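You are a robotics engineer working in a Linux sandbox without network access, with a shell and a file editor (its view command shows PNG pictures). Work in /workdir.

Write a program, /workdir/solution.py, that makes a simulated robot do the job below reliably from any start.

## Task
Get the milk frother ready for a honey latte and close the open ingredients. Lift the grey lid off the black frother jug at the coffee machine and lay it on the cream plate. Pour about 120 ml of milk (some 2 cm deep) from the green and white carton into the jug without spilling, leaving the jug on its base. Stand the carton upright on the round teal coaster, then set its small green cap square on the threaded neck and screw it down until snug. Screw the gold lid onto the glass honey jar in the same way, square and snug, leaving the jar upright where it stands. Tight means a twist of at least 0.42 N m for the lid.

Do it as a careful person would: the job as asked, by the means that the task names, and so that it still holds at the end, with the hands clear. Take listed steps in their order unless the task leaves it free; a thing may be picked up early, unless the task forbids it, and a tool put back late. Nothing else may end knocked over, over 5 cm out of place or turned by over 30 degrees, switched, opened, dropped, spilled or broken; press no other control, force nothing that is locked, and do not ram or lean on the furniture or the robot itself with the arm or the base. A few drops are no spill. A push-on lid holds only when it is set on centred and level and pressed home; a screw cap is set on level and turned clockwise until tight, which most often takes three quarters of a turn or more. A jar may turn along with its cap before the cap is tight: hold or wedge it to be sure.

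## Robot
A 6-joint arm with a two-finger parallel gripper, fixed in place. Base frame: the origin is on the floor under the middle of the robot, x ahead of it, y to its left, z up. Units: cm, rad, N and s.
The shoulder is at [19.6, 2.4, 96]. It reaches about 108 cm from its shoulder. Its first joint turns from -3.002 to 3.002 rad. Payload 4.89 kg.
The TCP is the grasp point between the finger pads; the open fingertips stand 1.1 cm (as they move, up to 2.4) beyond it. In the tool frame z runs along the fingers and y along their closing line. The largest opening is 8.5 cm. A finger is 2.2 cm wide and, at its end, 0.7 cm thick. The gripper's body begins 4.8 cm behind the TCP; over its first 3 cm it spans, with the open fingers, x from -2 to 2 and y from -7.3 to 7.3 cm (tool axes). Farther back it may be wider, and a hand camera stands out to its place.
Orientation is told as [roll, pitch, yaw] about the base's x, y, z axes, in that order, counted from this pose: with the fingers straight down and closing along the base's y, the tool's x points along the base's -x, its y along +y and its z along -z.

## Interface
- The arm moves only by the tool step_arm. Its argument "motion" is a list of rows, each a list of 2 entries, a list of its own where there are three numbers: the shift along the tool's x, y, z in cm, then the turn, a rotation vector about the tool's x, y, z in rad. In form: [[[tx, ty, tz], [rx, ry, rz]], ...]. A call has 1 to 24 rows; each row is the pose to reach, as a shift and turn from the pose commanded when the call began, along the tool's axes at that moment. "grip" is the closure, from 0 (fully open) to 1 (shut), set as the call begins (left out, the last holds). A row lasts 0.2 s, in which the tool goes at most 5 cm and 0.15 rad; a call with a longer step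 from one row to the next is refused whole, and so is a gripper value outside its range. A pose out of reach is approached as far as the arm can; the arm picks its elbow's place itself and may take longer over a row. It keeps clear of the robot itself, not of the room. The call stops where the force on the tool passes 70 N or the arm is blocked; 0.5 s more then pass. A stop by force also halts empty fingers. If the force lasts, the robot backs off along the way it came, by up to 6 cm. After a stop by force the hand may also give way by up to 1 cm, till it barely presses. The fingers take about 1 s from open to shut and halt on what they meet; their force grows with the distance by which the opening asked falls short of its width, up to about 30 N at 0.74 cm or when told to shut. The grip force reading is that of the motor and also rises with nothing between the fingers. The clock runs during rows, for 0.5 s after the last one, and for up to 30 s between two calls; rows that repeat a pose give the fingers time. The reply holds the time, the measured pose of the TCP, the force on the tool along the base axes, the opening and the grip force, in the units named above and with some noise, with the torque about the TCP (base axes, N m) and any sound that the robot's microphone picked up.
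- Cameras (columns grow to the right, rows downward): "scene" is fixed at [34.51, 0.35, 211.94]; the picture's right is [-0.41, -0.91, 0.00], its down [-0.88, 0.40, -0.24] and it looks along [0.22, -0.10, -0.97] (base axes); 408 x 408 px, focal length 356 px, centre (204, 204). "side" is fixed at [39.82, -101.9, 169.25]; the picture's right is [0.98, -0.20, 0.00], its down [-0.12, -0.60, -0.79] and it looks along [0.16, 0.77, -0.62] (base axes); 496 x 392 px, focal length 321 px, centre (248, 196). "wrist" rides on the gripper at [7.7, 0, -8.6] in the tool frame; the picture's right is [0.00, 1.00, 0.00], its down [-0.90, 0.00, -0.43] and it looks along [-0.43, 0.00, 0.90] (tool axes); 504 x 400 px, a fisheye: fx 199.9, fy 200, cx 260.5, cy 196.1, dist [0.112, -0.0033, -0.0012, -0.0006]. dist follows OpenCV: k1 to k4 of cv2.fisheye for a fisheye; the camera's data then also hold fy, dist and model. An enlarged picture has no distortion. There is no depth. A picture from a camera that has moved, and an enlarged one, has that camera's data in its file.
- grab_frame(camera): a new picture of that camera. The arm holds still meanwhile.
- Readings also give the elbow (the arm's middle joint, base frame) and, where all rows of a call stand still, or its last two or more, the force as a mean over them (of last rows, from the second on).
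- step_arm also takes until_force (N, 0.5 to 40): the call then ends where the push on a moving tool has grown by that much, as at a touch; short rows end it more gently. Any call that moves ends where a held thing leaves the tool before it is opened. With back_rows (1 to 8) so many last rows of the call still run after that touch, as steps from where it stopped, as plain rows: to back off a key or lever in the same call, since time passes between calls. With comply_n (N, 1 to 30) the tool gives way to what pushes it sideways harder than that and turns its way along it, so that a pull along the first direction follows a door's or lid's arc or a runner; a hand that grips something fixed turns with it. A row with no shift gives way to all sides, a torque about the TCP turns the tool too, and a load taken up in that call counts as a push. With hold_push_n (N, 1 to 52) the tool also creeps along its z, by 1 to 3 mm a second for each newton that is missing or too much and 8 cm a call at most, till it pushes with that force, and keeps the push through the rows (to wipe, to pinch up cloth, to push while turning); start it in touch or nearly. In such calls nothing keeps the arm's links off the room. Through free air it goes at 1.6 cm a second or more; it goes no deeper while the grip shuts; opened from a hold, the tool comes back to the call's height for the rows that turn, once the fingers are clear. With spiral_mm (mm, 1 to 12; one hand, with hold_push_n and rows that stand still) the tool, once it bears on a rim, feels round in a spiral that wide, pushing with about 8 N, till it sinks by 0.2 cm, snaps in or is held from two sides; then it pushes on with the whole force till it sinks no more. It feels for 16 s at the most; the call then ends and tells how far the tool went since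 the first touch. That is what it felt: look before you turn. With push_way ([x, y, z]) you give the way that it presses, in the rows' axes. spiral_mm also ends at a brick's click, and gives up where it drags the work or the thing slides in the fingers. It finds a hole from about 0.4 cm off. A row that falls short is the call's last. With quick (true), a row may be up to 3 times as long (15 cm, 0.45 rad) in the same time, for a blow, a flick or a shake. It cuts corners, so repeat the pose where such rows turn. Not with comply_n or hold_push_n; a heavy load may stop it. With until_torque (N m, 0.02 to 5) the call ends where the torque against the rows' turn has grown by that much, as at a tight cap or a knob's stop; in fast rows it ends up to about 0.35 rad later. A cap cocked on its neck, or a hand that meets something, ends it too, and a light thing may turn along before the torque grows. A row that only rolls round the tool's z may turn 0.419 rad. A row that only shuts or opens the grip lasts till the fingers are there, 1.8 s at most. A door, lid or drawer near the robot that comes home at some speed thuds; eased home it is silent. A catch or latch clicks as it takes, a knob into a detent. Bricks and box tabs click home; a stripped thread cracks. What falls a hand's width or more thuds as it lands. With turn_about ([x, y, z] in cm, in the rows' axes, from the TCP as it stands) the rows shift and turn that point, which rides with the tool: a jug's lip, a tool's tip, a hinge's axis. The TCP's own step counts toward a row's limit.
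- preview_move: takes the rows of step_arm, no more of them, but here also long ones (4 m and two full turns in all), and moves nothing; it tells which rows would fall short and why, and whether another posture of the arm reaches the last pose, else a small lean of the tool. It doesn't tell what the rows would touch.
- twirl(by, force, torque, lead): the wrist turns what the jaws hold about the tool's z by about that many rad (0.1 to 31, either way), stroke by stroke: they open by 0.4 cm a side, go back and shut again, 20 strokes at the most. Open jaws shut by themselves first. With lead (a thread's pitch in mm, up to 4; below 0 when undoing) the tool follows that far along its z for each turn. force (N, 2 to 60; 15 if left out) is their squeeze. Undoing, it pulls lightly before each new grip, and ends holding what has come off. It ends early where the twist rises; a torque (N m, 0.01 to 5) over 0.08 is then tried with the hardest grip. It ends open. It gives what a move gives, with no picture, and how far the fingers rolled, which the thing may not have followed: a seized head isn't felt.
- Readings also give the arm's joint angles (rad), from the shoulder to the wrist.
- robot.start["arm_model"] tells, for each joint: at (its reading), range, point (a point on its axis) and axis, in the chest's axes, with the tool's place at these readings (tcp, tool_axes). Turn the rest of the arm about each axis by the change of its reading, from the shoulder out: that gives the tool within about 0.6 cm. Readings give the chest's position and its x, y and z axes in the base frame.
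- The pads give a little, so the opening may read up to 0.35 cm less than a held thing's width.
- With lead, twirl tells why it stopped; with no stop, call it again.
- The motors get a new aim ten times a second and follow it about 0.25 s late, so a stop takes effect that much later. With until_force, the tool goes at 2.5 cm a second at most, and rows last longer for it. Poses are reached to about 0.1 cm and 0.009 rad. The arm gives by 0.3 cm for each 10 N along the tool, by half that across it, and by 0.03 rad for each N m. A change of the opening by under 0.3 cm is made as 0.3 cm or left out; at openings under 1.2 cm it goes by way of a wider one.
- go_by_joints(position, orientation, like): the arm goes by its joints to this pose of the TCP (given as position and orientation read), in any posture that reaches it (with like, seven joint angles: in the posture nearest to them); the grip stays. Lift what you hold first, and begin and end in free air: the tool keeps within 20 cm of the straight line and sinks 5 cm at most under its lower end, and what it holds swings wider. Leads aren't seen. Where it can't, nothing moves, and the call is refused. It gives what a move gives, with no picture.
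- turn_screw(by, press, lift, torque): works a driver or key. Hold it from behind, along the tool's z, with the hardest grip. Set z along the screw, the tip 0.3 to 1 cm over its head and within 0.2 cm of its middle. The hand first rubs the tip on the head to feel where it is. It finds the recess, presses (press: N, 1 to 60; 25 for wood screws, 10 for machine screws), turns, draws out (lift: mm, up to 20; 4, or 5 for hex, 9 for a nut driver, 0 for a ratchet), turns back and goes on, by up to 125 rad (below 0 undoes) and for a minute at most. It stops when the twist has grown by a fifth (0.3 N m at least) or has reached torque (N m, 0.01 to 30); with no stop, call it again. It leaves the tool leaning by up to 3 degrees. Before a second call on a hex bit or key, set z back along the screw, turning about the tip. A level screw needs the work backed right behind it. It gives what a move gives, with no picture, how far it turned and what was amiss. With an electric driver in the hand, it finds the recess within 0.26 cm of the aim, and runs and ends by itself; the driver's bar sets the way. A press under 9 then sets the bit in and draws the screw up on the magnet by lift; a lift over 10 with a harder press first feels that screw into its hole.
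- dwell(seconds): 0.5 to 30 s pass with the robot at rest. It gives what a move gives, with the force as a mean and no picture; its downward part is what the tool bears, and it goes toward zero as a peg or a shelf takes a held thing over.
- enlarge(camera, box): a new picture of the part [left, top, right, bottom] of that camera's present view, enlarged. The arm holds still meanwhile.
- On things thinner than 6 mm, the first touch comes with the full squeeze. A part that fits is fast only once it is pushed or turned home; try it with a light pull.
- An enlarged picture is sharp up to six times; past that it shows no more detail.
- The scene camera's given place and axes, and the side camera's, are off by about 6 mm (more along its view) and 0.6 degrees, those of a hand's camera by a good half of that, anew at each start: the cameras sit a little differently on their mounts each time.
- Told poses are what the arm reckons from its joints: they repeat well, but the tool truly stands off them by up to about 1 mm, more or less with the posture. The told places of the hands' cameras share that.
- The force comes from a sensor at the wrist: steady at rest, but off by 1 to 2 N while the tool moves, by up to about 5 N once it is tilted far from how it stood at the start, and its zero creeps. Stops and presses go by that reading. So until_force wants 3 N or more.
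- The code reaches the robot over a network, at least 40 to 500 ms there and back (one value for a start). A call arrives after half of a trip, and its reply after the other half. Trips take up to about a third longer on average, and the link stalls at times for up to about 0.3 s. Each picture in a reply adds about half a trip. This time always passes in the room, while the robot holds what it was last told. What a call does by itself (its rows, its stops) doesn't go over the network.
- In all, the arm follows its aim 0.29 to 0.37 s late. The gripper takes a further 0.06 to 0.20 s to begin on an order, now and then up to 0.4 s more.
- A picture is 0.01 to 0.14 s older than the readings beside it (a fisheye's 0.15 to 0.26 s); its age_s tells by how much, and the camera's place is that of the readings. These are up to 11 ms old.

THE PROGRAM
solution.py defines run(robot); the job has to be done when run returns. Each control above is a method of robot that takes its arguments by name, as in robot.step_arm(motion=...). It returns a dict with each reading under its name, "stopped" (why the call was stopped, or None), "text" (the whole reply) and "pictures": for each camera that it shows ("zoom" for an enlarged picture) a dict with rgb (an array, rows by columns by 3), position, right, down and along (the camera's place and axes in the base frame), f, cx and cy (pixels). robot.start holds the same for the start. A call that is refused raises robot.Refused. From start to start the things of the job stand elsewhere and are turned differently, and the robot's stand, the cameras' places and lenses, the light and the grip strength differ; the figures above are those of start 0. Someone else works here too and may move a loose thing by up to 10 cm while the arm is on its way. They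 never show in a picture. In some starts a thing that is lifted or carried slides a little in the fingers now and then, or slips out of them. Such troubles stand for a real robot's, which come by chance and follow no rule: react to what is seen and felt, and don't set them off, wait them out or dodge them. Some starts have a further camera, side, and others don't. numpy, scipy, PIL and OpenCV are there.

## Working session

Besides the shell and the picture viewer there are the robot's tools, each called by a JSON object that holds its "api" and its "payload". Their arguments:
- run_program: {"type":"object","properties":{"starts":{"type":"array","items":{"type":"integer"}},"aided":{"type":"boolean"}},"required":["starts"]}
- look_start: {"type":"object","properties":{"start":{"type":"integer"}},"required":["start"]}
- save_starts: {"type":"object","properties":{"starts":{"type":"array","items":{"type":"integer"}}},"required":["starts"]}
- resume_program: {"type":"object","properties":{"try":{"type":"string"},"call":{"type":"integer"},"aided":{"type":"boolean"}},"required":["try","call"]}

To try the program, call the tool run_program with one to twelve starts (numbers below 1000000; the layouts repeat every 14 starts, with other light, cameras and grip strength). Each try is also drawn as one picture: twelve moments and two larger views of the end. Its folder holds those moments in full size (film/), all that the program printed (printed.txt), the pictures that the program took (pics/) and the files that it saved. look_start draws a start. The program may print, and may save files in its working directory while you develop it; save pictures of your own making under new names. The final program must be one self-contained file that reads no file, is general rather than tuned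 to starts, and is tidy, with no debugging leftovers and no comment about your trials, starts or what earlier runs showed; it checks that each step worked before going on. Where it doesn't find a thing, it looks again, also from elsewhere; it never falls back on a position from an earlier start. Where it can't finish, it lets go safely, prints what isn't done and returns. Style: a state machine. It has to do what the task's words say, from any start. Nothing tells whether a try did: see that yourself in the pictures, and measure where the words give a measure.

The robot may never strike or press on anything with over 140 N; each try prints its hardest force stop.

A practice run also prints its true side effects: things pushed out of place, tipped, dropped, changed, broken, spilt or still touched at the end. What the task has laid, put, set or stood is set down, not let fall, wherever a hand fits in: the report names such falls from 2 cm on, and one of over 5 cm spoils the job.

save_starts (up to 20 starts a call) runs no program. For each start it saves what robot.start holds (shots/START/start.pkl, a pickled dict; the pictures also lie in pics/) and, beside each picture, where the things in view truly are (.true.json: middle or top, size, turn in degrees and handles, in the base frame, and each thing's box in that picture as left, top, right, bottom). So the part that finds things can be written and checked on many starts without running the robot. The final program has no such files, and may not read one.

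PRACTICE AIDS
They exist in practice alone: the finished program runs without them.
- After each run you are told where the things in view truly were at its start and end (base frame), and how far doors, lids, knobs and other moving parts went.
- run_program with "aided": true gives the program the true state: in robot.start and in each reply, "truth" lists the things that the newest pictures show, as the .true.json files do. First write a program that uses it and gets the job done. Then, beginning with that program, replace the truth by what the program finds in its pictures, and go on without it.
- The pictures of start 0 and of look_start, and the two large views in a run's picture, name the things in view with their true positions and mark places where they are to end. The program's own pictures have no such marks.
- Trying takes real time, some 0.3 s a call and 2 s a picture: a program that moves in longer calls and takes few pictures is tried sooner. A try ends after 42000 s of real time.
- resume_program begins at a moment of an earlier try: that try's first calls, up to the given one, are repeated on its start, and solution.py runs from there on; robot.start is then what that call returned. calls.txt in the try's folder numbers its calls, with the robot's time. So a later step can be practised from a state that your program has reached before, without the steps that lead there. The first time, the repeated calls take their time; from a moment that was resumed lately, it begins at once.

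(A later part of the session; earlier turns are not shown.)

```bash
cd /workdir && cat dev/core.py
```

```text
"""Gets a milk frother ready, then closes the milk carton and the honey jar.

A state machine (Job) goes through the steps. Everything is found with the wrist camera, and looked
at again just before it is touched. Lengths are in cm, angles in rad, forces in N.
"""
import collections
import heapq
import math
from typing import Callable, NamedTuple

import cv2
import numpy as np
from scipy import ndimage
from scipy.spatial.transform import Rotation

COUNTER = 91.5                       # height of the worktop
WORKTOP = (28.0, 104.0, -78.0, 32.0)  # the part of it that is searched: x from, to, y from, to
TRAVEL = 124.0                       # TCP height that clears everything loose on the worktop
OPEN = 8.52                          # largest opening of the fingers
UP = np.array([0.0, 0.0, 1.0])
DOWNWARD = math.pi / 2               # pitch of a hand that points straight down


class Trouble(Exception):
    """A step did not work out; the state machine decides what to do about it."""


# ---------------------------------------------------------------- geometry

def turn(vector):
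    return Rotation.from_rotvec(vector).as_matrix()


def heading(azimuth):
    return np.array([math.cos(azimuth), math.sin(azimuth), 0.0])


def hand(azimuth, pitch=DOWNWARD):
    """Tool axes of a hand that faces `azimuth` and points `pitch` below the horizontal."""
    return turn([0, 0, azimuth]) @ turn([0, pitch - DOWNWARD, 0]) @ np.diag([-1.0, 1.0, -1.0])


def at(xy, z):
    return np.array([xy[0], xy[1], z], float)


def gap(a, b):
    """Distance of two places on the floor plan."""
    return math.hypot(a[0] - b[0], a[1] - b[1])


def wrap(angle, period=2 * math.pi):
    return (angle + period / 2) % period - period / 2


def tip_reach(opening):
    """How far the fingertips stand beyond the TCP: they swing on 5.7 cm links."""
    return math.sqrt(5.7 ** 2 - (opening / 2 - 0.55) ** 2) - 3.24


class Stance(NamedTuple):
    """A pose of the tool in which the fingers close along a level line."""
    position: np.ndarray
    azimuth: float
    pitch: float = DOWNWARD

    @property
    def pose(self):
        return self.position, hand(self.azimuth, self.pitch)

    def shifted(self, shift):
        return self._replace(position=self.position + shift)

    def toward(self, other, part):
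        return Stance(*(mine + part * (theirs - mine) for mine, theirs in zip(self, other)))

    def span(self, other):
        """Distance and turn to another stance."""
        return (np.linalg.norm(other.position - self.position),
                math.hypot(other.azimuth - self.azimuth, other.pitch - self.pitch))

    def line(self, other, stride=4.0, swing=0.125):
        """Poses on the way to another stance, easing in and out."""
        length, angle = self.span(other)
        count = math.ceil(max(length / stride, angle / swing)) + 2
        speed = np.minimum(np.minimum(np.arange(1, count + 1), np.arange(count, 0, -1)), 2.0)
        return [self.toward(other, part).pose for part in np.cumsum(speed) / speed.sum()]


# ---------------------------------------------------------------- the arm's shape

SHOULDER = np.array([6.0, 0.0, 96.0])
JOINT_LOW = np.array([-2.9, -1.6, 0.2, -1.1, 0.3, -2.98])
JOINT_HIGH = np.array([2.9, 1.9, 2.78, 4.7, 2.84, 2.98])
HAND_BALLS = np.array([             # x, y, z, radius in the tool frame, without the fingers
    [0, 0, -6.9, 2.2], [0, 0, -12, 4.0], [0, 0, -16, 4.0], [0, 0, -20, 4.0], [0, 0, -24.2, 5.2],
    [8.0, 0, -9.9, 2.1], [5.0, 0, -11.2, 1.2], [-4.3, 0, -10.2, 2.7]])


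def solve_arm(position, axes):
    """Joint angles and link balls (x, y, z, radius) for a tool pose, or None if out of reach."""
    wrist = position - 24.2 * axes[:, 2] - SHOULDER
    spread = math.hypot(wrist[0], wrist[1])
    if spread < 17:
        return None
    q1 = math.atan2(wrist[1], wrist[0]) - math.asin(13.4 / spread)
    out, across = heading(q1), heading(q1 + math.pi / 2)
    link = np.cross(axes[:, 2], across)
    link /= np.linalg.norm(link) + 1e-9
    hub = wrist - 10.0 * link - 12.7 * across
    ahead, above = hub @ out, hub[2]
    bend = (ahead ** 2 + above ** 2 - 42.5 ** 2 - 39.2 ** 2) / (2 * 42.5 * 39.2)
    if abs(bend) > 1:
        return None
    q3 = math.acos(bend)
    q2 = math.atan2(ahead, above) - math.atan2(39.2 * math.sin(q3), 42.5 + 39.2 * bend)
    q4 = q2 + q3 - math.atan2(-link[2], link @ out)
    q5 = math.acos(np.clip(axes[:, 2] @ across, -1, 1))
    q6 = math.atan2(-axes[:, 0] @ np.cross(axes[:, 2], link), -axes[:, 0] @ link)
    elbow = 42.5 * (math.sin(q2) * out + math.cos(q2) * UP) + 0.7 * across
    corner = wrist - 10.0 * link
    balls = [np.r_[SHOULDER + hub + (elbow - hub) * k, 5.0] for k in (0, 0.2, 0.4, 0.6, 0.8, 1)]
    balls += [np.r_[SHOULDER + p, 5.2] for p in (corner, (corner + hub) / 2, (corner + wrist) / 2)]
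    balls += [np.r_[SHOULDER + 13.1 * across + elbow * k, 6.2] for k in (0.6, 0.8, 1)]
    return np.array([q1, q2, q3, q4, q5, q6]), np.array(balls)


def stance_at(position, azimuth, pitch=DOWNWARD):
    """A stance whose azimuth is counted so that the last joint stays within half a turn of zero."""
    solved = solve_arm(position, hand(azimuth, pitch))
    rough = solved[0][0] - solved[0][5] if solved else 0.0
    return Stance(position, rough + wrap(azimuth - rough), pitch)


class Obstacles:
    """Upright cylinders (x, y, radius, top) and boxes (low corner, high corner) that the arm must miss."""

    def __init__(self, posts, boxes, opening, load):
        self.posts = np.array(posts, float).reshape(-1, 4)
        self.boxes = np.array(boxes, float).reshape(-1, 2, 3)
        half = opening / 2
        fingers = [[0, side * y, z, r] for side in (-1, 1)
                   for y, z, r in ((half + 0.4, 0.4, 1.3), (half + 1.3, -2.8, 2.0), (5.3, -7.0, 2.2))]
        self.hand = np.vstack([HAND_BALLS, fingers, np.reshape(load, (-1, 4))])

    def distance(self, balls):
        centre, radius = balls[:, None, :3], balls[:, 3:]
        outside = np.maximum(self.boxes[:, 0] - centre, centre - self.boxes[:, 1])
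        beside = np.linalg.norm(centre[..., :2] - self.posts[:, :2], axis=2) - self.posts[:, 2]
        over = centre[..., 2] - self.posts[:, 3]
        to_boxes = np.linalg.norm(np.maximum(outside, 0), axis=2)
        to_posts = np.hypot(np.maximum(beside, 0), np.maximum(over, 0))
        return float((np.hstack([to_boxes, to_posts]) - radius).min(initial=99.0))

    def room(self, poses, least=-99.0):
        """Free room round the arm along the poses; -99 if one is out of reach or has less than `least`."""
        room = 99.0
        for position, axes in poses:
            solved = solve_arm(position, axes)
            if solved is None or np.any(solved[0] < JOINT_LOW) or np.any(solved[0] > JOINT_HIGH):
                return -99.0
            links = solved[1]
            balls = np.c_[position + self.hand[:, :3] @ axes.T, self.hand[:, 3]]
            room = min(room, (links[:, 2] - links[:, 3]).min() - COUNTER, self.distance(np.vstack([links, balls])))
            if room < least:
                return -99.0
        return room

    def choose(self, options, ample=3.0, least=0.3):
        """The first of the options (each a list of stances) with ample room, else the roomiest."""
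        best = None
        for stances in options:
            poses = [stances[0].pose] + [pose for a, b in zip(stances, stances[1:]) for pose in a.line(b, 4.0, 0.3)]
            room = self.room(poses, least)
            if room >= ample:
                return stances
            if room > least:
                best, least = stances, room
        if best is None:
            raise Trouble("there is no room for the hand")
        return best

    def route(self, start, goal):
        """The stances of a short, free way: straight, or over stops higher up and nearer to the robot."""
        needed = min(2.8, max(self.room([start.pose]), 0.0), self.room([goal.pose])) - 0.3
        if needed < -0.5:
            raise Trouble("there is no room for the hand")
        stops = [goal]
        for base in (start, goal, start.toward(goal, 0.5)):
            inward = -heading(math.atan2(base.position[1], base.position[0] - SHOULDER[0]))
            for back in (0, 8, 18):
                for height in {max(base.position[2], z) for z in (0, 108, 114, 120, TRAVEL + 2, 132)}:
                    position = at(base.position + back * inward, height)
                    stops += [end._replace(position=position) for end in (start, goal)]
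        stops = [stop for stop in stops if self.room([stop.pose]) >= needed]

        def cost(a, b):
            length, angle = a.span(b)
            return length + 8 * angle + 8

        def extend(way, here, spent):
            for index, stop in enumerate(stops):
                total = spent + cost(here, stop)
                heapq.heappush(queue, (total + (cost(stop, goal) if index else 0), total, way + (index,)))

        queue, reached = [], set()
        extend((), start, 0.0)
        while queue:
            _, spent, way = heapq.heappop(queue)
            here, before = stops[way[-1]], stops[way[-2]] if len(way) > 1 else start
            if way[-1] in reached or self.room(before.line(here, 3.0), needed) < needed:
                continue
            if way[-1] == 0:
                return [stops[index] for index in way]
            reached.add(way[-1])
            extend(way, here, spent)
        raise Trouble("there is no free way for the arm")


def coffee_corner(jug):
    """Boxes round the drawer stand, coffee machine, wall and shelf, which stand about the jug."""
    x, y = jug[:2]
    return [[[x - 11.5, y - 6.5, COUNTER], [x + 28, y + 24, 99.5]],
            [[x - 6.0, y + 8.5, COUNTER], [x + 27, y + 24, 131.5]],
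            [[x - 40, y + 22.5, 0], [x + 40, y + 60, 250]],
            [[x - 33, y + 6.3, 155], [x + 30, y + 24, 180]],
            [[x + 32, y - 150, 0], [x + 60, y + 24, 250]]]


# ---------------------------------------------------------------- moving

class Arm:
    """Moves given as poses in the base frame; keeps the latest readings."""

    def __init__(self, robot):
        self.robot = robot
        self.note(robot.start)
        self.aim = self.position, self.axes      # the commanded pose, from which rows count

    def note(self, reply):
        self.reply = reply
        self.position = np.array(reply["position"], float)
        self.axes = Rotation.from_euler("xyz", reply["orientation"]).as_matrix() @ hand(0)
        self.joints = np.delete(np.array(reply["joint angles"], float), 2)
        self.opening = reply["width"]
        return reply

    @property
    def stance(self):
        """The present stance, its azimuth counted through whole turns as the last joint has made them."""
        rough = self.joints[0] - self.joints[5]
        azimuth = rough + wrap(math.atan2(-self.axes[0, 1], self.axes[1, 1]) - rough)
        return Stance(self.position, azimuth, math.atan2(-self.axes[2, 2], self.axes[:, 2] @ heading(azimuth)))

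    def move(self, poses, **options):
        """One call of step_arm, a pose a row; tells why it stopped early, if it did."""
        position, axes = self.aim
        rows = [[(axes.T @ (goal - position)).tolist(), Rotation.from_matrix(axes.T @ turned).as_rotvec().tolist()]
                for goal, turned in poses]
        stopped = self.note(self.robot.step_arm(motion=rows, **options))["stopped"]
        position, axes = poses[-1]
        shift, lean = self.position - position, Rotation.from_matrix(self.axes @ axes.T).as_rotvec()
        on_course = not stopped and np.linalg.norm(shift) < 0.25 and np.linalg.norm(lean) < 0.025
        trust = 0.25 if on_course else 1.0
        self.aim = position + trust * shift, turn(trust * lean) @ axes
        return stopped

    def follow(self, poses):
        """Go through the poses, one a row; a stop on the way is trouble."""
        while poses:
            count = len(poses) if len(poses) <= 22 else min(22, len(poses) - 4)
            stopped = self.move(poses[:count])
            if stopped:
                raise Trouble("the arm was " + stopped)
            poses = poses[count:]

    def go(self, *stances, stride=4.0):
        """Go in straight lines through the stances."""
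        poses = [pose for a, b in zip((self.stance,) + stances, stances) for pose in a.line(b, stride)]
        self.follow(poses + poses[-1:])
        length, angle = self.stance.span(stances[-1])
        if length > 1.0 or angle > 0.06:
            raise Trouble("the arm fell short of its aim")

    def feel(self, shift, force, stride=0.3):
        """Creep along a shift until something pushes back; tells whether it did."""
        count = min(24, max(2, math.ceil(np.linalg.norm(shift) / stride)))
        position, axes = self.aim
        return bool(self.move([(position + shift * (k + 1) / count, axes) for k in range(count)], until_force=force))

    def twist(self, count, step, **options):
        """Rows that each roll the tool clockwise by `step`."""
        position, axes = self.aim
        return self.move([(position, axes @ turn([0, 0, step * (k + 1)])) for k in range(count)], **options)

    def grip(self, opening):
        self.twist(2, 0.0, grip=min(1.0, max(0.0, 1 - opening / OPEN)))

    def weigh(self):
        """Mean downward force on the tool while the arm rests."""
        return -self.note(self.robot.dwell(seconds=0.5))["mean force"][2]
```

```bash
cd /workdir && cat dev/job.py
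```

```text
# ---------------------------------------------------------------- the job

LOOKOUTS = ([((50, -42, 134), 0.0), ((56, -22, 134), 0.0), ((56, 0, 134), 0.0), ((66, 4, 130), 1.4)],
            [((60, 0, 128), -1.2), ((66, -20, 126), 0.6), ((44, -16, 130), -1.4), ((52, -46, 126), -0.9)])
AZIMUTHS = np.arange(0, 2 * math.pi, math.pi / 16)
KNOB_PITCH, KNOB_WIDTH = math.radians(60), 2.55
CARTON_PITCH, CARTON_WIDTH, CARTON_GRASP = math.radians(27), 6.65, 12.0
CARTON_SQUEEZE = 6.3                 # opening asked for: a harder grip would crush the carton
HOLDING_PITCH = {"jug lid": KNOB_PITCH, "carton": CARTON_PITCH}


class Closure(NamedTuple):
    """A screw top and what it goes on."""
    name: str
    vessel: str
    width: float
    hold: float                      # height of the TCP over its lower edge
    mouth: float                     # of the vessel's rim over the vessel's place
    entry: float                     # how far it slips over the rim before the thread takes
    push: float
    snug: float                      # N m


CAP = Closure("cap", "carton", 2.7, 2.6, 0.0, 0.5, 12.0, 0.15)
GOLD_LID = Closure("gold lid", "jar", 6.05, 2.2, 1.4, 0.83, 18.0, 0.16)


class Job:
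    """The state machine: each state is a method that does one step, checks it and names the next state."""

    def __init__(self, robot):
        self.arm = Arm(robot)
        self.eyes = Eyes(self.arm)
        self.places = {}
        self.held, self.load = None, ()
        self.milk = 0.0

    # ------------------------------------------------------------ getting about

    def obstacles(self, *ignored):
        posts = [[place[0], place[1], KINDS[name].radius, place[2] + KINDS[name].rise]
                 for name, place in self.places.items() if name not in ignored and name != self.held]
        boxes = coffee_corner(self.places["jug"]) if "jug" in self.places else []
        return Obstacles(posts, boxes, self.arm.opening, self.load)

    def travel(self, goal):
        self.arm.go(*self.obstacles().route(self.arm.stance, goal))

    def facings(self, azimuth=None):
        """All azimuths, the nearest to this one (or to the present one) first."""
        azimuth = self.arm.stance.azimuth if azimuth is None else azimuth
        return sorted(azimuth + wrap(AZIMUTHS), key=lambda other: abs(other - azimuth))

    def hover(self, target, height, lead=0.0, facing=None):
        """Go to a place with a good view: about `height` over the target and `lead` beyond it.

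        The carton in the hand hides what is straight ahead, so it is held off to one side.
        """
        facings = self.facings(facing)
        pitch = HOLDING_PITCH.get(self.held, DOWNWARD)
        sides, lowest = ((16, -16), height) if self.held == "carton" else ((0,), 5)
        trials = sorted((abs(short) + abs(lower) + 4 * abs(azimuth - facings[0]), azimuth, short, lower, side)
                        for azimuth in facings for short in (-4, 0, 4, 8, 12, 16, 20) for lower in (-8, -4, 0, 4, 8)
                        for side in sides if height - lower >= lowest)
        options = ([stance_at(target + turn(azimuth * UP) @ [lead - short, side, height - lower], azimuth, pitch)]
                   for _, azimuth, short, lower, side in trials)
        self.travel(self.obstacles().choose(options)[0])

    # ------------------------------------------------------------ finding things

    def survey(self, names):
        """Look over the whole worktop for these things, from further places if one doesn't show."""
        views = []
        for lookouts in LOOKOUTS:
            for position, azimuth in lookouts:
                self.travel(stance_at(np.array(position, float), azimuth, HOLDING_PITCH.get(self.held, DOWNWARD)))
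                views.append(self.eyes.view())
            for name in list(names):
                kind = KINDS[name]
                level = self.places[name][2] if name in self.places else kind.level
                found = candidates(name, views[3:4] if name == "jug lid" else views, WORKTOP, level)
                fits = [(score, max((fit_outline(view, point, kind.edges, 1.5) for view in views),
                                    key=lambda fit: fit.support)) for point, score in found]
                score, fit = max(fits, key=lambda pair: pair[0] + pair[1].support, default=(0.0, None))
                if fit and score + fit.support > 1.1:
                    self.places[name] = fit.centre
                    names.remove(name)
            if not names:
                return
        raise Trouble("not found: " + ", ".join(names))

    def review(self, view):
        """Follow the loose things that this view shows to have been moved."""
        for name in ("carton", "jar", "plate", "coaster", "gold lid", "cap"):
            place, edges = self.places[name], KINDS[name].edges
            if name != self.held and fit_outline(view, place, edges, 1.0).support < SURE:
                for point, score in candidates(name, [view], around(place, 13 + KINDS[name].radius), place[2]):
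                    fit = fit_outline(view, point, edges, 1.5)
                    if score > 0.7 and fit.support > 0.8 and gap(fit.centre, place) < 13:
                        self.places[name] = fit.centre
                        break

    def spot(self, name):
        """Measure a thing from here, searching round where it was; tells whether it was seen."""
        kind = KINDS[name]
        view = self.eyes.view()
        self.review(view)
        guesses = [self.places[name]]
        if kind.score:
            guesses += [point for point, _ in candidates(name, [view], around(guesses[0], 15), guesses[0][2])]
        for guess in guesses:
            fit = self.eyes.measure(guess, kind.edges, 1.5)
            if fit.support > SURE:
                self.places[name] = fit.centre
                return True
        return False

    def locate(self, name, height, lead=0.0, facing=None):
        """Measure a thing from close by; where it doesn't show, look from other sides and then everywhere."""
        misses = 0
        for _ in range(7):
            place = self.places[name]
            self.hover(place, height + 6 * (misses % 3), lead, facing)
            if self.spot(name):
                if gap(place, self.places[name]) < 2.5:
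                    return self.places[name]
                continue
            misses += 1
            facing = self.arm.stance.azimuth + 2.0
            if misses == 3 and KINDS[name].score:
                self.survey([name])
        raise Trouble(f"the {name} can't be seen")

    def confirm(self, name):
        """A last look before touching a thing: it has to be where it was."""
        fit = self.eyes.measure(self.places[name], KINDS[name].edges)
        if fit.support < SURE:
            raise Trouble(f"the {name} is no longer where it was")
        self.places[name] = fit.centre
        return fit.centre

    # ------------------------------------------------------------ holding things

    def grasp(self, name, width, balls, squeeze=0.0):
        """Shut the fingers on a thing, which fills these balls (x, y, z, radius; base frame)."""
        self.arm.grip(squeeze)
        if abs(self.arm.opening - width) > 0.3 or self.arm.reply["grip_force"] < 6:
            self.arm.grip(min(OPEN, width + 2.5))
            raise Trouble(f"the fingers missed the {name}")
        balls = np.array(balls)
        self.held, self.width = name, self.arm.opening
        self.load = np.c_[(balls[:, :3] - self.arm.position) @ self.arm.axes, balls[:, 3]]
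        self.in_hand = self.arm.axes.T @ (self.places[name] - self.arm.position)

    def held_place(self):
        return self.arm.position + self.arm.axes @ self.in_hand

    def check_hold(self):
        if abs(self.arm.opening - self.width) > 0.6:
            raise Trouble(f"the {self.held} has left the fingers")

    def release(self, opening=OPEN):
        self.places[self.held] = self.held_place()
        self.held, self.load = None, ()
        self.arm.grip(opening)

    def set_down(self, drop, force):
        """Lower the held thing, which is about `drop` over what it is to stand on, until it bears."""
        self.arm.go(self.arm.stance.shifted((2.0 - drop) * UP), stride=2.0)
        if not self.arm.feel(-3.5 * UP, force, 0.25):
            raise Trouble(f"the {self.held} found no footing")

    # ------------------------------------------------------------ states

    def find_things(self):
        self.survey([name for name, kind in KINDS.items() if kind.score])
        self.places["jug"] = at(self.places["jug lid"], KINDS["jug"].level)
        return self.calibrate_camera

    def calibrate_camera(self):
        """The carton's neck, seen at several turns of the hand, tells where the camera truly sits."""
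        neck = self.locate("carton", 9.0)
        inward = -heading(math.atan2(neck[1], neck[0] - SHOULDER[0]))
        spots = [neck + back * inward + height * UP for back in (0, 2, 4, 6, 8) for height in (6.5, 5.0)]
        turns = (-2.1, 0.0, 2.1) if self.arm.joints[5] > 0 else (2.1, 0.0, -2.1)
        stances = self.obstacles("carton").choose(
            [[Stance(spot, solve_arm(spot, hand(0))[0][0] + angle) for angle in turns]
             for spot in spots if solve_arm(spot, hand(0))])
        shots = []
        for stance in stances:
            self.travel(stance)
            shots.append((self.eyes.zoom(neck, 3.0).picture, self.arm.axes))
        self.places["carton"] = self.eyes.calibrate(shots, neck, KINDS["carton"].edges)
        return self.take_jug_lid

    def take_jug_lid(self):
        self.arm.grip(5.5)
        lid = self.locate("jug lid", 9.0, -4.0, 0.8)
        self.places["jug"] = at(lid, KINDS["jug"].level)
        grasps = (stance_at(lid + 3.1 * UP, azimuth, KNOB_PITCH) for azimuth in self.facings(0.5))
        above, grasp = self.obstacles("jug lid", "jug").choose([grasp.shifted(5 * UP), grasp] for grasp in grasps)
        self.travel(above)
        self.arm.go(grasp, stride=2.0)
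        self.grasp("jug lid", KNOB_WIDTH, [np.r_[lid + 2.8 * heading(k * math.pi / 3) + UP, 2.2] for k in range(6)])
        self.arm.go(above, stride=1.5)
        self.check_hold()
        return self.lay_jug_lid

    def lay_jug_lid(self):
        plate = self.places["plate"]
        outward = math.atan2(plate[1], plate[0] - SHOULDER[0])
        plate = self.locate("plate", 22.0, 0.0, outward)
        rests = (stance_at(at(plate, COUNTER + 4.4), azimuth, KNOB_PITCH) for azimuth in self.facings())
        above, _ = self.obstacles("plate").choose([rest.shifted(7 * UP), rest] for rest in rests)
        self.travel(above)
        self.check_hold()
        self.confirm("plate")
        self.set_down(7.0, 4.0)
        self.release(5.5)
        self.arm.go(above, stride=2.0)
        self.eyes.view()
        return self.take_carton

    def take_carton(self):
        self.arm.grip(OPEN)
        neck = self.locate("carton", 9.0)
        yaw = square_yaw(self.eyes.zoom(neck, 7.0), neck - (CARTON_HEIGHT - CARTON_BODY) * UP, CARTON_HALF)
        outward = math.atan2(neck[1], neck[0] - SHOULDER[0])
        faces = sorted(yaw + np.arange(4) * math.pi / 2, key=lambda azimuth: abs(wrap(azimuth - outward)))
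        foot = neck - CARTON_HEIGHT * UP
        grasps = [stance_at(foot + CARTON_GRASP * UP - 0.6 * heading(face), face, CARTON_PITCH) for face in faces]
        before, grasp, lifted = self.obstacles("carton").choose(
            [[grasp.shifted(-9 * grasp.pose[1][:, 2]), grasp, grasp.shifted(6 * UP)] for grasp in grasps], ample=2.0)
        self.travel(before)
        self.eyes.view()
        self.arm.go(grasp, stride=2.0)
        empty_hand = self.arm.weigh()
        self.grasp("carton", CARTON_WIDTH, [np.r_[foot + height * UP, 4.9] for height in (3.5, 9, 14.5, 20)],
                   CARTON_SQUEEZE)
        self.eyes.view()
        self.arm.go(lifted, stride=1.5)
        self.in_carton = (self.arm.weigh() - empty_hand - CARTON_TARE) / MILK_WEIGHT
        self.check_hold()
        return self.pour

    def pouring_pose(self, tilt):
        """Tool pose with the carton tipped toward the jug's middle, its lip low but its shoulder off the rim."""
        upright = hand(0, CARTON_PITCH)
        lip = self.in_hand + upright.T @ [0, SPOUT_BORE, 0]
        axes = turn([-tilt, 0, 0]) @ upright
        steep, early = max(tilt, 0.9), max(0.0, 1 - tilt / 0.9)
        height = 0.9 + (CARTON_HALF - SPOUT_BORE + 3.7 * max(math.cos(steep), 0)) / math.sin(steep)
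        return self.places["jug"] + [0, -0.8 - 10 * early, height + 5 * early] - axes @ lip, axes

    def tip(self, start, end, swing):
        count = math.ceil(abs(end - start) / swing)
        return [self.pouring_pose(tilt) for tilt in np.linspace(start, end, count + 1)[1:]]

    def pour(self):
        wanted = DOSE - self.milk
        ready, tilt = tilt_for(self.in_carton + 90), tilt_for(self.in_carton - wanted - 140)
        if self.obstacles("jug").room(self.tip(0, tilt, 0.2)) < 0.3:
            raise Trouble("there is no room to pour")
        self.travel(stance_at(self.pouring_pose(0)[0], 0.0, CARTON_PITCH))
        self.check_hold()
        self.eyes.view()
        self.arm.follow(self.tip(0, ready, 0.09))
        self.arm.follow(self.tip(ready, tilt, 0.1))
        begun = self.arm.reply["clock"]
        log = []
        for _ in range(30):
            weight = self.arm.weigh()
            log.append((self.arm.reply["clock"], weight))
            if len(log) > 2:
                rate = (log[-3][1] - log[-1][1]) / (log[-1][0] - log[-3][0]) / MILK_WEIGHT
                poured = (log[0][1] - weight) / MILK_WEIGHT + (log[0][0] - begun) * (log[0][1] - log[2][1]) / (log[2][0] - log[0][0]) / MILK_WEIGHT
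                if poured + 1.8 * rate > wanted or rate < 2:
                    break
        self.log = ready, tilt, begun, log
        self.arm.follow(self.tip(tilt, ready, 0.13) + self.tip(ready, 0, 0.09))
        self.check_hold()
        return self.stand_carton

    def stand_carton(self):
        coaster = self.places["coaster"]
        outward = math.atan2(coaster[1], coaster[0] - SHOULDER[0])
        coaster = self.locate("coaster", CARTON_GRASP + 6, -10.0, outward)
        rests = (stance_at(coaster + CARTON_GRASP * UP - 0.6 * heading(azimuth), azimuth, CARTON_PITCH)
                 for azimuth in self.facings(outward))
        above, rest, clear = self.obstacles("coaster").choose(
            [rest.shifted(7 * UP), rest, rest.shifted(-9 * rest.pose[1][:, 2])] for rest in rests)
        self.travel(above)
        self.check_hold()
        self.set_down(7.0, 5.0)
        self.release()
        self.places["carton"][2] = coaster[2] + CARTON_HEIGHT
        self.arm.go(clear, stride=2.0)
        self.eyes.view()
        return self.check_milk

    def check_milk(self):
        rim = self.locate("jug", 7.0, -1.0, 1.2)
        self.milk = milk_in_jug(self.eyes.zoom(rim - 4 * UP, 6.0), rim)
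        return self.take_cap

    def take_top(self, top):
        self.arm.grip(top.width + 2.4)
        place = self.locate(top.name, 20.0)
        grasps = (stance_at(at(place, COUNTER + top.hold), azimuth) for azimuth in self.facings())
        above, grasp = self.obstacles(top.name).choose([grasp.shifted(5 * UP), grasp] for grasp in grasps)
        self.travel(above)
        place = self.confirm(top.name)
        self.arm.go(grasp._replace(position=at(place, grasp.position[2])), stride=2.0)
        self.grasp(top.name, top.width, [np.r_[place, top.width / 2]])
        self.eyes.zoom(self.held_place(), top.width / 2 + 1)
        self.arm.go(above, stride=1.5)
        self.check_hold()

    def screw_top(self, top):
        place = self.places[top.vessel]
        outward = math.atan2(place[1], place[0] - SHOULDER[0])
        height, lead = top.mouth + top.hold + 3.5, top.width + 0.5
        first = self.locate(top.vessel, height, lead, outward - 1.75)
        self.hover(first, height, lead, self.arm.stance.azimuth + math.pi)
        second = self.confirm(top.vessel)
        self.log = first, second
        place = self.places[top.vessel] = (first + second) / 2
        self.check_hold()
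        self.eyes.zoom(self.held_place(), top.width / 2 + 1)
        rim = place + (top.mouth + top.hold) * UP
        azimuth = solve_arm(rim, hand(0))[0][0] + 2.85
        on_rim = Stance(rim - hand(azimuth) @ (self.in_hand * [1, 0, 0]), azimuth)
        self.arm.go(on_rim.shifted(2.0 * UP))
        self.set_on(top, on_rim)
        self.arm.twist(3, 0.0, hold_push_n=top.push)
        while self.arm.joints[5] < 2.75:
            count = min(24, int((2.95 - self.arm.joints[5]) / 0.1))
            twist = max(0.0, self.arm.reply["torque"][2])
            if self.arm.twist(count, 0.1, hold_push_n=top.push, until_torque=max(0.03, top.snug - twist)):
                break
        self.release(top.width + 1.5)
        self.arm.go(self.arm.stance.shifted(3.2 * UP), stride=1.5)

    def set_on(self, top, on_rim):
        """Lower the top over the neck. Where it lands on the rim, the torque tells which way to shift it."""
        for _ in range(7):
            self.arm.go(on_rim.shifted(0.5 * UP), stride=1.0)
            if not self.arm.feel(-2.0 * UP, 4.0, 0.15):
                raise Trouble(f"the {top.name} met nothing")
            before = np.r_[self.arm.reply["wrist_force"], self.arm.reply["torque"]]
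            landed = self.arm.position
            self.arm.twist(4, 0.0, hold_push_n=10)
            if on_rim.position[2] - self.arm.position[2] > 0.6 * top.entry:
                return
            force, torque = np.split(np.r_[self.arm.reply["wrist_force"], self.arm.reply["torque"]] - before, 2)
            side = np.cross(UP, 100 * torque + top.hold * np.cross(UP, force))
            on_rim = Stance(at(landed + 0.14 * side / (np.linalg.norm(side) + 1e-6), on_rim.position[2]), on_rim.azimuth)
        raise Trouble(f"the {top.name} doesn't go over the neck")

    def take_cap(self):
        self.take_top(CAP)
        return self.screw_cap

    def screw_cap(self):
        self.screw_top(CAP)
        self.eyes.zoom(self.places["cap"], 3.0)
        return self.take_gold_lid

    def take_gold_lid(self):
        self.take_top(GOLD_LID)
        return self.screw_gold_lid

    def screw_gold_lid(self):
        self.screw_top(GOLD_LID)
        return self.tighten_gold_lid

    def tighten_gold_lid(self):
        """Pressing the fingertips on the lid holds the jar on the worktop while they turn the lid."""
        self.arm.go(self.arm.stance.shifted(0.6 * UP)._replace(azimuth=self.arm.stance.azimuth + 1.0))
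        self.arm.grip(2.6)
        if not self.arm.feel(-3.0 * UP, 6.0, 0.2):
            raise Trouble("the fingertips missed the gold lid")
        self.arm.twist(10, 0.0, hold_push_n=50)
        for _ in range(4):
            self.arm.twist(5, 0.02, hold_push_n=50)
            if self.arm.reply["torque"][2] > 0.5:
                break
        above = self.arm.stance.shifted(5 * UP)
        self.arm.move(self.arm.stance.line(above, 1.0))
        self.arm.go(above)
        self.eyes.zoom(self.places["gold lid"], 4.5)
        return self.withdraw

    def withdraw(self):
        self.travel(stance_at(np.array([45.0, -15.0, 132.0]), 0.0))

    def run(self):
        state = self.find_things
        while state:
            state = state()


def run(robot):
    Job(robot).run()
```

```bash
cd /workdir && cat dev/cam.py dev/vis.py dev/fit.py dev/things.py dev/milk.py
```

```text
# ---------------------------------------------------------------- pictures

class View:
    """A picture with its camera, whose told place is corrected by `shift`."""

    def __init__(self, picture, shift=0.0):
        self.picture = picture
        self.rgb = np.asarray(picture["rgb"], np.float32) / 255
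        self.axes = np.array([picture["right"], picture["down"], picture["along"]], float).T
        self.position = np.array(picture["position"], float) + shift
        self.focal = np.array([picture["f"], picture.get("fy", picture["f"])])
        self.centre = np.array([picture["cx"], picture["cy"]])
        self.bend = picture["dist"] if picture.get("model") == "fisheye" else None

    def pixels(self, points):
        local = (np.asarray(points, float) - self.position) @ self.axes
        if self.bend is None:
            return self.centre + self.focal * local[..., :2] / np.maximum(local[..., 2:], 1e-3)
        off = np.linalg.norm(local[..., :2], axis=-1, keepdims=True) + 1e-9
        angle = np.arctan2(off, local[..., 2:])
        bent = angle * (1 + sum(k * np.minimum(angle, 1.5) ** (2 * n + 2) for n, k in enumerate(self.bend)))
        return self.centre + self.focal * bent * local[..., :2] / off

    def sample(self, points):
        """Colours (0 to 1) seen at a 2-D array of points, and where the picture shows them."""
        where = (self.pixels(points) - 0.5).astype(np.float32)
        u, v = where[..., 0], where[..., 1]
        height, width = self.rgb.shape[:2]
        shown = (u > 1) & (u < width - 2) & (v > 1) & (v < height - 2)
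        if self.bend is not None:
            shown &= np.hypot(u - self.centre[0], v - self.centre[1]) < 0.48 * width
        return cv2.remap(self.rgb, u, v, cv2.INTER_LINEAR, borderMode=cv2.BORDER_REPLICATE), shown

    def box(self, middle, radius):
        """The square of the picture that holds a ball."""
        seen = self.pixels(middle + radius * np.vstack([np.eye(3), -np.eye(3)]))
        height, width = self.rgb.shape[:2]
        half = np.clip(np.ptp(seen, axis=0).max() / 2, 20, height / 2)
        u, v = np.clip(self.pixels(middle), half, [width - half, height - half])
        return [int(u - half), int(v - half), int(u + half), int(v + half)]


def greenness(rgb):
    return (rgb[..., 1] - np.maximum(rgb[..., 0], rgb[..., 2])) / (rgb[..., 1] + 0.08)


def tealness(rgb):
    return (np.minimum(rgb[..., 1], rgb[..., 2]) - rgb[..., 0]) / (rgb.max(axis=-1) + 0.08)


def goldness(rgb):
    red, green, blue = np.moveaxis(rgb, -1, 0)
    return (green - blue - 1.5 * np.maximum(abs(red - 1.12 * green) - 0.12 * green, 0)) / (red + 0.08)


def redness(rgb):
    return (rgb[..., 0] - rgb[..., 1:].max(axis=-1)) / (rgb[..., 0] + 0.08)


def whiteness(rgb):
    return rgb.min(axis=-1)


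def lightness(rgb):
    return 0.5 * np.log(rgb.mean(axis=-1) + 0.05)


def yellowness(rgb):
    return rgb[..., :2].min(axis=-1)


def vivid_green(rgb):
    return 2 * (rgb[..., 1] - np.maximum(rgb[..., 0], rgb[..., 2]))


def lack_of(cue):
    return lambda rgb: -cue(rgb)


def ramp(value, low, high):
    return np.clip((value - low) / (high - low), 0, 1)


class Plan:
    """A level patch of the room, as a grid on which pictures are laid."""

    def __init__(self, bounds, height, cell):
        self.cell = cell
        x, y = np.meshgrid(np.arange(bounds[0], bounds[1], cell), np.arange(bounds[2], bounds[3], cell),
                           indexing="ij")
        self.points = np.dstack([x, y, np.full(x.shape, height)])

    def offsets(self, reach):
        span = np.arange(-math.ceil(reach / self.cell), math.ceil(reach / self.cell) + 1) * self.cell
        return np.meshgrid(span, span, indexing="ij")

    def ring_mean(self, values, inner, outer):
        radius = np.hypot(*self.offsets(outer))
        ring = ((radius >= inner) & (radius <= outer)).astype(np.float32)
        return cv2.filter2D(values.astype(np.float32), -1, ring / ring.sum(), borderType=cv2.BORDER_REPLICATE)

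    def circle_score(self, values, radius, faint):
        """How well the edges run along a circle of this radius round each cell (0 to 1)."""
        smooth = ndimage.gaussian_filter(values, 0.8)
        edge = np.gradient(smooth, axis=0) + 1j * np.gradient(smooth, axis=1)
        way = edge ** 2 / (abs(edge) ** 2 + faint ** 2)
        x, y = self.offsets(radius + 3 * self.cell)
        ring = np.exp(-((np.hypot(x, y) - radius) / self.cell) ** 2)
        wanted = np.exp(2j * np.arctan2(y, x)) * ring / ring.sum()
        return sum(cv2.filter2D(part(way).astype(np.float32), -1, part(wanted).astype(np.float32),
                                borderType=cv2.BORDER_CONSTANT) for part in (np.real, np.imag))

    def peaks(self, score, least, count=3):
        """The best separate places of a score, as (point, score)."""
        found = []
        score = score.copy()
        while len(found) < count and score.max() > least:
            cell = np.unravel_index(score.argmax(), score.shape)
            found.append((self.points[cell].copy(), float(score[cell])))
            score[np.linalg.norm(self.points - self.points[cell], axis=2) < 4] = -1
        return found


def disc_score(cue, low, high, radius):
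    """Score of a plain disc that stands out from what lies round it."""
    def score(plan, rgb):
        like = ramp(cue(rgb), low, high)
        return plan.ring_mean(like, 0, 0.9 * radius) - plan.ring_mean(like, 1.1 * radius + 0.5, 1.3 * radius + 1.5)
    return score


def plate_score(plan, rgb):
    white = whiteness(rgb)
    like = ramp(white / max(np.percentile(white, 98), 0.6), 0.7, 0.9)
    contrast = plan.ring_mean(like, 6.5, 9.0) - plan.ring_mean(like, 10.0, 11.5)
    return 0.5 * contrast + 0.7 * plan.circle_score(lightness(rgb), 9.4, 0.02)


def carton_score(plan, rgb):
    green = ramp(greenness(rgb), 0.05, 0.2)
    return np.minimum(plan.ring_mean(green, 2.2, 3.2), 1 - plan.ring_mean(green, 0, 1.5)) \
        - 0.7 * plan.ring_mean(green, 5.2, 6.2)


def jar_score(plan, rgb):
    honey = plan.ring_mean(ramp(redness(rgb), 0.1, 0.35), 0, 2.2)
    collar = yellowness(rgb)
    ring = ramp(plan.ring_mean(collar, 2.45, 2.95) - plan.ring_mean(collar, 1.5, 2.2), 0, 0.3)
    return np.sqrt(np.maximum(honey, 0) * ring)


def jug_score(plan, rgb):
    light = lightness(rgb)
    dark = 1 - ramp(plan.ring_mean(rgb.max(axis=-1), 0, 4.0), 0.6, 0.85)
    contrast = plan.ring_mean(light, 3.0, 4.2) - plan.ring_mean(light, 4.9, 5.6)
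    return plan.circle_score(light, 4.55, 0.012) * dark + 0.6 * np.clip(contrast, -0.25, 0.15)


class Edge(NamedTuple):
    """A level circle round a thing's axis, across which `cue` falls on the way out."""
    radius: float
    height: float                    # above the thing's reference height
    cue: Callable
    near: float = 0.0                # the arc that shows, in rad from the side next to the camera
    far: float = math.pi
    either: bool = False             # the cue may as well rise


class Fit(NamedTuple):
    centre: np.ndarray
    support: float                   # share of the outline that was seen
    growth: float                    # by what part it looks too large


def edge_strength(view, centre, edge, offsets):
    """Spokes of an edge's arc, and how sharply the cue falls at each offset along each spoke."""
    angles = np.linspace(-math.pi, math.pi, 72, endpoint=False) + math.pi / 72
    angles = angles[(abs(angles) >= edge.near) & (abs(angles) <= edge.far)]
    angles += math.atan2(*(view.position - centre)[1::-1])
    spokes = np.array([heading(angle) for angle in angles])
    rgb, shown = view.sample(centre + edge.height * UP + spokes[:, None] * (edge.radius + offsets)[:, None])
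    fall = -ndimage.gaussian_filter1d(edge.cue(rgb), 2.0, axis=1, order=1) * shown
    return spokes, abs(fall) if edge.either else fall


def fit_outline(view, guess, edges, reach):
    """Finds a round thing within `reach` of the guess."""
    centre = np.array(guess, float)
    size = max(edge.radius for edge in edges)
    pixel = np.linalg.norm(view.position - centre) / view.focal[0]
    cell = max(size / 100, pixel / 2)

    span = np.arange(-reach, reach + cell, 2 * cell)
    shifts = np.dstack(np.meshgrid(span, span)).reshape(-1, 2)
    votes = np.zeros(len(shifts))
    for edge in edges:
        offsets = np.arange(-1.5 * reach, 1.5 * reach + cell, cell)
        spokes, strength = edge_strength(view, centre, edge, offsets)
        strength = ndimage.maximum_filter1d(strength / (abs(strength) + 0.02), 5, axis=1)
        along = shifts @ spokes[:, :2].T
        out = along + np.sqrt(np.maximum(edge.radius ** 2 - (shifts ** 2).sum(axis=1)[:, None] + along ** 2, 0))
        index = np.clip(np.rint((out - edge.radius - offsets[0]) / cell).astype(int), 0, len(offsets) - 1)
        votes += strength[np.arange(len(spokes)), index].sum(axis=1)
    centre[:2] += shifts[votes.argmax()]

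    offsets = np.arange(-12, 13) * cell
    for _ in range(3):
        found = [edge_strength(view, centre, edge, offsets) for edge in edges]
        radii = np.hstack([np.full(len(part[0]), edge.radius) for part, edge in zip(found, edges)])
        spokes, strength = np.vstack([part[0] for part in found]), np.vstack([part[1] for part in found])
        strength = np.maximum(strength, 0) * np.exp(-(offsets / (8 * cell)) ** 2)
        crest = np.maximum(strength - 0.7 * strength.max(axis=1, keepdims=True), 0) + 1e-12
        out = crest @ offsets / crest.sum(axis=1)
        clear = strength.max(axis=1) > 0.008
        model = np.c_[spokes[:, :2], radii / size]
        miss = out
        for _ in range(6):
            weight = clear / (1 + (miss / (1.5 * cell)) ** 2)
            fit = np.linalg.solve(model.T @ (model * weight[:, None]) + np.diag([0.1, 0.1, 1]), model.T @ (weight * out))
            miss = out - model @ fit
        centre[:2] += fit[:2]
    support = np.mean(clear & (abs(miss) < 2 * cell) & (abs(fit[2]) < 6 * cell))
    return Fit(centre, float(support), fit[2] / size)


def square_yaw(view, centre, half):
    """Turn of the green, level square round `centre`, within a quarter turn."""
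    yaws = np.arange(0, math.pi / 2, 0.01)
    along = np.linspace(-0.8 * half, 0.8 * half, 15)[:, None]
    score = np.zeros(len(yaws))
    for side in range(4):
        out = np.array([heading(yaw + side * math.pi / 2) for yaw in yaws])[:, None]
        for beyond in (-0.3, -0.15, 0.15, 0.3):
            rgb, _ = view.sample(centre + (half + beyond) * out + along * np.cross(UP, out))
            score -= np.sign(beyond) * ramp(greenness(rgb), 0, 0.3).mean(axis=1)
    return yaws[ndimage.gaussian_filter1d(score, 3, mode="wrap").argmax()]


# ---------------------------------------------------------------- the things

class Kind(NamedTuple):
    """How a thing looks. Its place is the point of its axis at the height of its main outline."""
    level: float                     # height of that point where the thing is first found
    radius: float                    # of the upright cylinder that holds the thing
    rise: float                      # of its top over that point
    edges: list
    score: Callable = None           # finds it in a picture laid on a Plan
    cell: float = 0.25
    sunk: float = 0.0                # how far that Plan lies under the point


KINDS = {
    "carton": Kind(COUNTER + 23.3, 4.9, 0.4, [Edge(1.6, -1.03, whiteness, 0, 2.2), Edge(1.06, 0, whiteness, 2.75),
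                                              Edge(0.935, 0, lack_of(whiteness), 0, 0.9)], carton_score, 0.3, 1.4),
    "jar": Kind(COUNTER + 8.4, 3.6, 1.8, [Edge(2.99, 0, yellowness), Edge(2.68, 0, lack_of(yellowness), 1.2)],
                jar_score, 0.25, -0.3),
    "gold lid": Kind(COUNTER + 1.5, 3.1, 0, [Edge(2.98, 0, yellowness)], disc_score(goldness, 0.15, 0.3, 3.05), 0.3),
    "cap": Kind(COUNTER + 1.0, 1.4, 0.1, [Edge(1.29, 0, vivid_green, 1.7), Edge(1.35, -0.95, vivid_green, 0, 1.3)],
                disc_score(greenness, 0.08, 0.22, 1.35), 0.25, 0.1),
    "plate": Kind(COUNTER + 1.9, 9.5, 0.4, [Edge(9.45, 0, whiteness)], plate_score, 0.5),
    "coaster": Kind(COUNTER + 0.8, 5.0, 0, [Edge(5.0, 0, tealness, 1.6), Edge(5.0, -0.8, tealness, 0, 1.5)],
                    disc_score(tealness, 0.1, 0.3, 5.0), 0.4),
    "jug lid": Kind(COUNTER + 25.5, 4.6, 2.9, [Edge(4.58, 0, lightness), Edge(1.22, 2.65, lack_of(lightness), 0.9)],
                    jug_score),
    "jug": Kind(COUNTER + 25.3, 5.3, 0, [Edge(4.45, 0, lightness, 0, 2.6), Edge(4.2, 0, lack_of(lightness), 1.0)]),
}
SURE = 0.65                          # share of an outline that has to show for a thing to count as seen


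def candidates(name, views, bounds, level):
    """Likely places of a thing, as (point, score): what the two best of the views agree on."""
    kind = KINDS[name]
    plan = Plan(bounds, level - kind.sunk, kind.cell)
    scores = []
    for view in views:
        rgb, shown = view.sample(plan.points)
        rgb[~shown] = 0.25
        scores.append(kind.score(plan, rgb) * shown)
    return [(at(point, level), score) for point, score in plan.peaks(np.sort(scores, axis=0)[-2:].mean(axis=0), 0.25)]


def around(place, reach):
    return place[0] - reach, place[0] + reach, place[1] - reach, place[1] + reach


class Eyes:
    """The wrist camera."""

    def __init__(self, arm):
        self.arm = arm
        self.mount = np.zeros(3)     # how far it truly sits from its told place, in the tool's axes
        self.lens = View(arm.robot.start["pictures"]["wrist"])
        self.lens_pose = arm.position, arm.axes

    def view(self):
        return View(self.arm.robot.grab_frame(camera="wrist")["pictures"]["wrist"], self.arm.axes @ self.mount)

    def zoom(self, middle, radius):
        position, axes = self.lens_pose
        box = self.lens.box(position + axes @ (self.arm.axes.T @ (middle - self.arm.position) - self.mount), radius)
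        return View(self.arm.robot.enlarge(camera="wrist", box=box)["pictures"]["zoom"], self.arm.axes @ self.mount)

    def measure(self, guess, edges, reach=1.2):
        size = max(edge.radius for edge in edges)
        return fit_outline(self.zoom(guess, 1.1 * size + reach), guess, edges, reach)

    def calibrate(self, shots, guess, edges):
        """Sets the mount so that (picture, tool axes) taken at several turns of the hand agree on one thing."""
        mount = self.mount.copy()
        for _ in range(3):
            views = [View(picture, axes @ mount) for picture, axes in shots]
            fits = [fit_outline(view, guess, edges, 1.4) for view in views]
            model = np.vstack([np.c_[np.eye(2), -axes[:2, :2]] for _, axes in shots])
            seen = np.hstack([fit.centre[:2] for fit in fits])
            solved = np.linalg.lstsq(model, seen, rcond=None)[0]
            mount += np.r_[solved[2:], np.mean([fit.growth * (view.position[2] - guess[2])
                                                for fit, view in zip(fits, views)])]
            guess = at(solved, guess[2])
        if min(fit.support for fit in fits) < SURE or abs(model @ solved - seen).max() > 0.12:
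            raise Trouble("the views from several sides don't agree")
        self.mount = mount
        return guess


# ---------------------------------------------------------------- milk

DOSE = 120.0                         # ml
MILK_WEIGHT = 0.0101                 # N for each ml
JUG_BORE, JUG_DEPTH = 4.17, 11.95
CARTON_HALF, CARTON_BODY, CARTON_HEIGHT, SPOUT_BORE, CARTON_TARE = 3.45, 21.8, 23.3, 0.94, 0.3


def retained(tilt):
    """Milk (ml) that stays under the lip of the carton at this tilt."""
    heights = np.linspace(0, CARTON_BODY, 100)
    dry = SPOUT_BORE - (CARTON_HEIGHT - heights) / math.tan(tilt)
    inside = CARTON_HALF - 0.05
    return np.clip(inside - dry, 0, 2 * inside).mean() * CARTON_BODY * 2 * inside


def tilt_for(volume):
    tilts = np.radians(np.arange(45.0, 100.0, 0.25))
    return float(np.interp(-volume, [-retained(tilt) for tilt in tilts], tilts))


def milk_in_jug(view, rim):
    """Milk (ml) in the jug, from where its surface meets the far wall."""
    depths = np.arange(6.0, JUG_DEPTH + 1.0, 0.03)
    away = math.atan2(*(rim - view.position)[1::-1])
    spokes = np.array([heading(away + angle) for angle in np.linspace(-0.5, 0.5, 41)])
    rgb, _ = view.sample(rim + JUG_BORE * spokes[:, None] - depths[:, None] * UP)
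    change = abs(ndimage.gaussian_filter1d(lightness(rgb), 2.5, axis=1, order=1))
    depth = depths[(change / (change + 0.01)).mean(axis=0).argmax()]
    return math.pi * JUG_BORE ** 2 * (JUG_DEPTH - depth)
```

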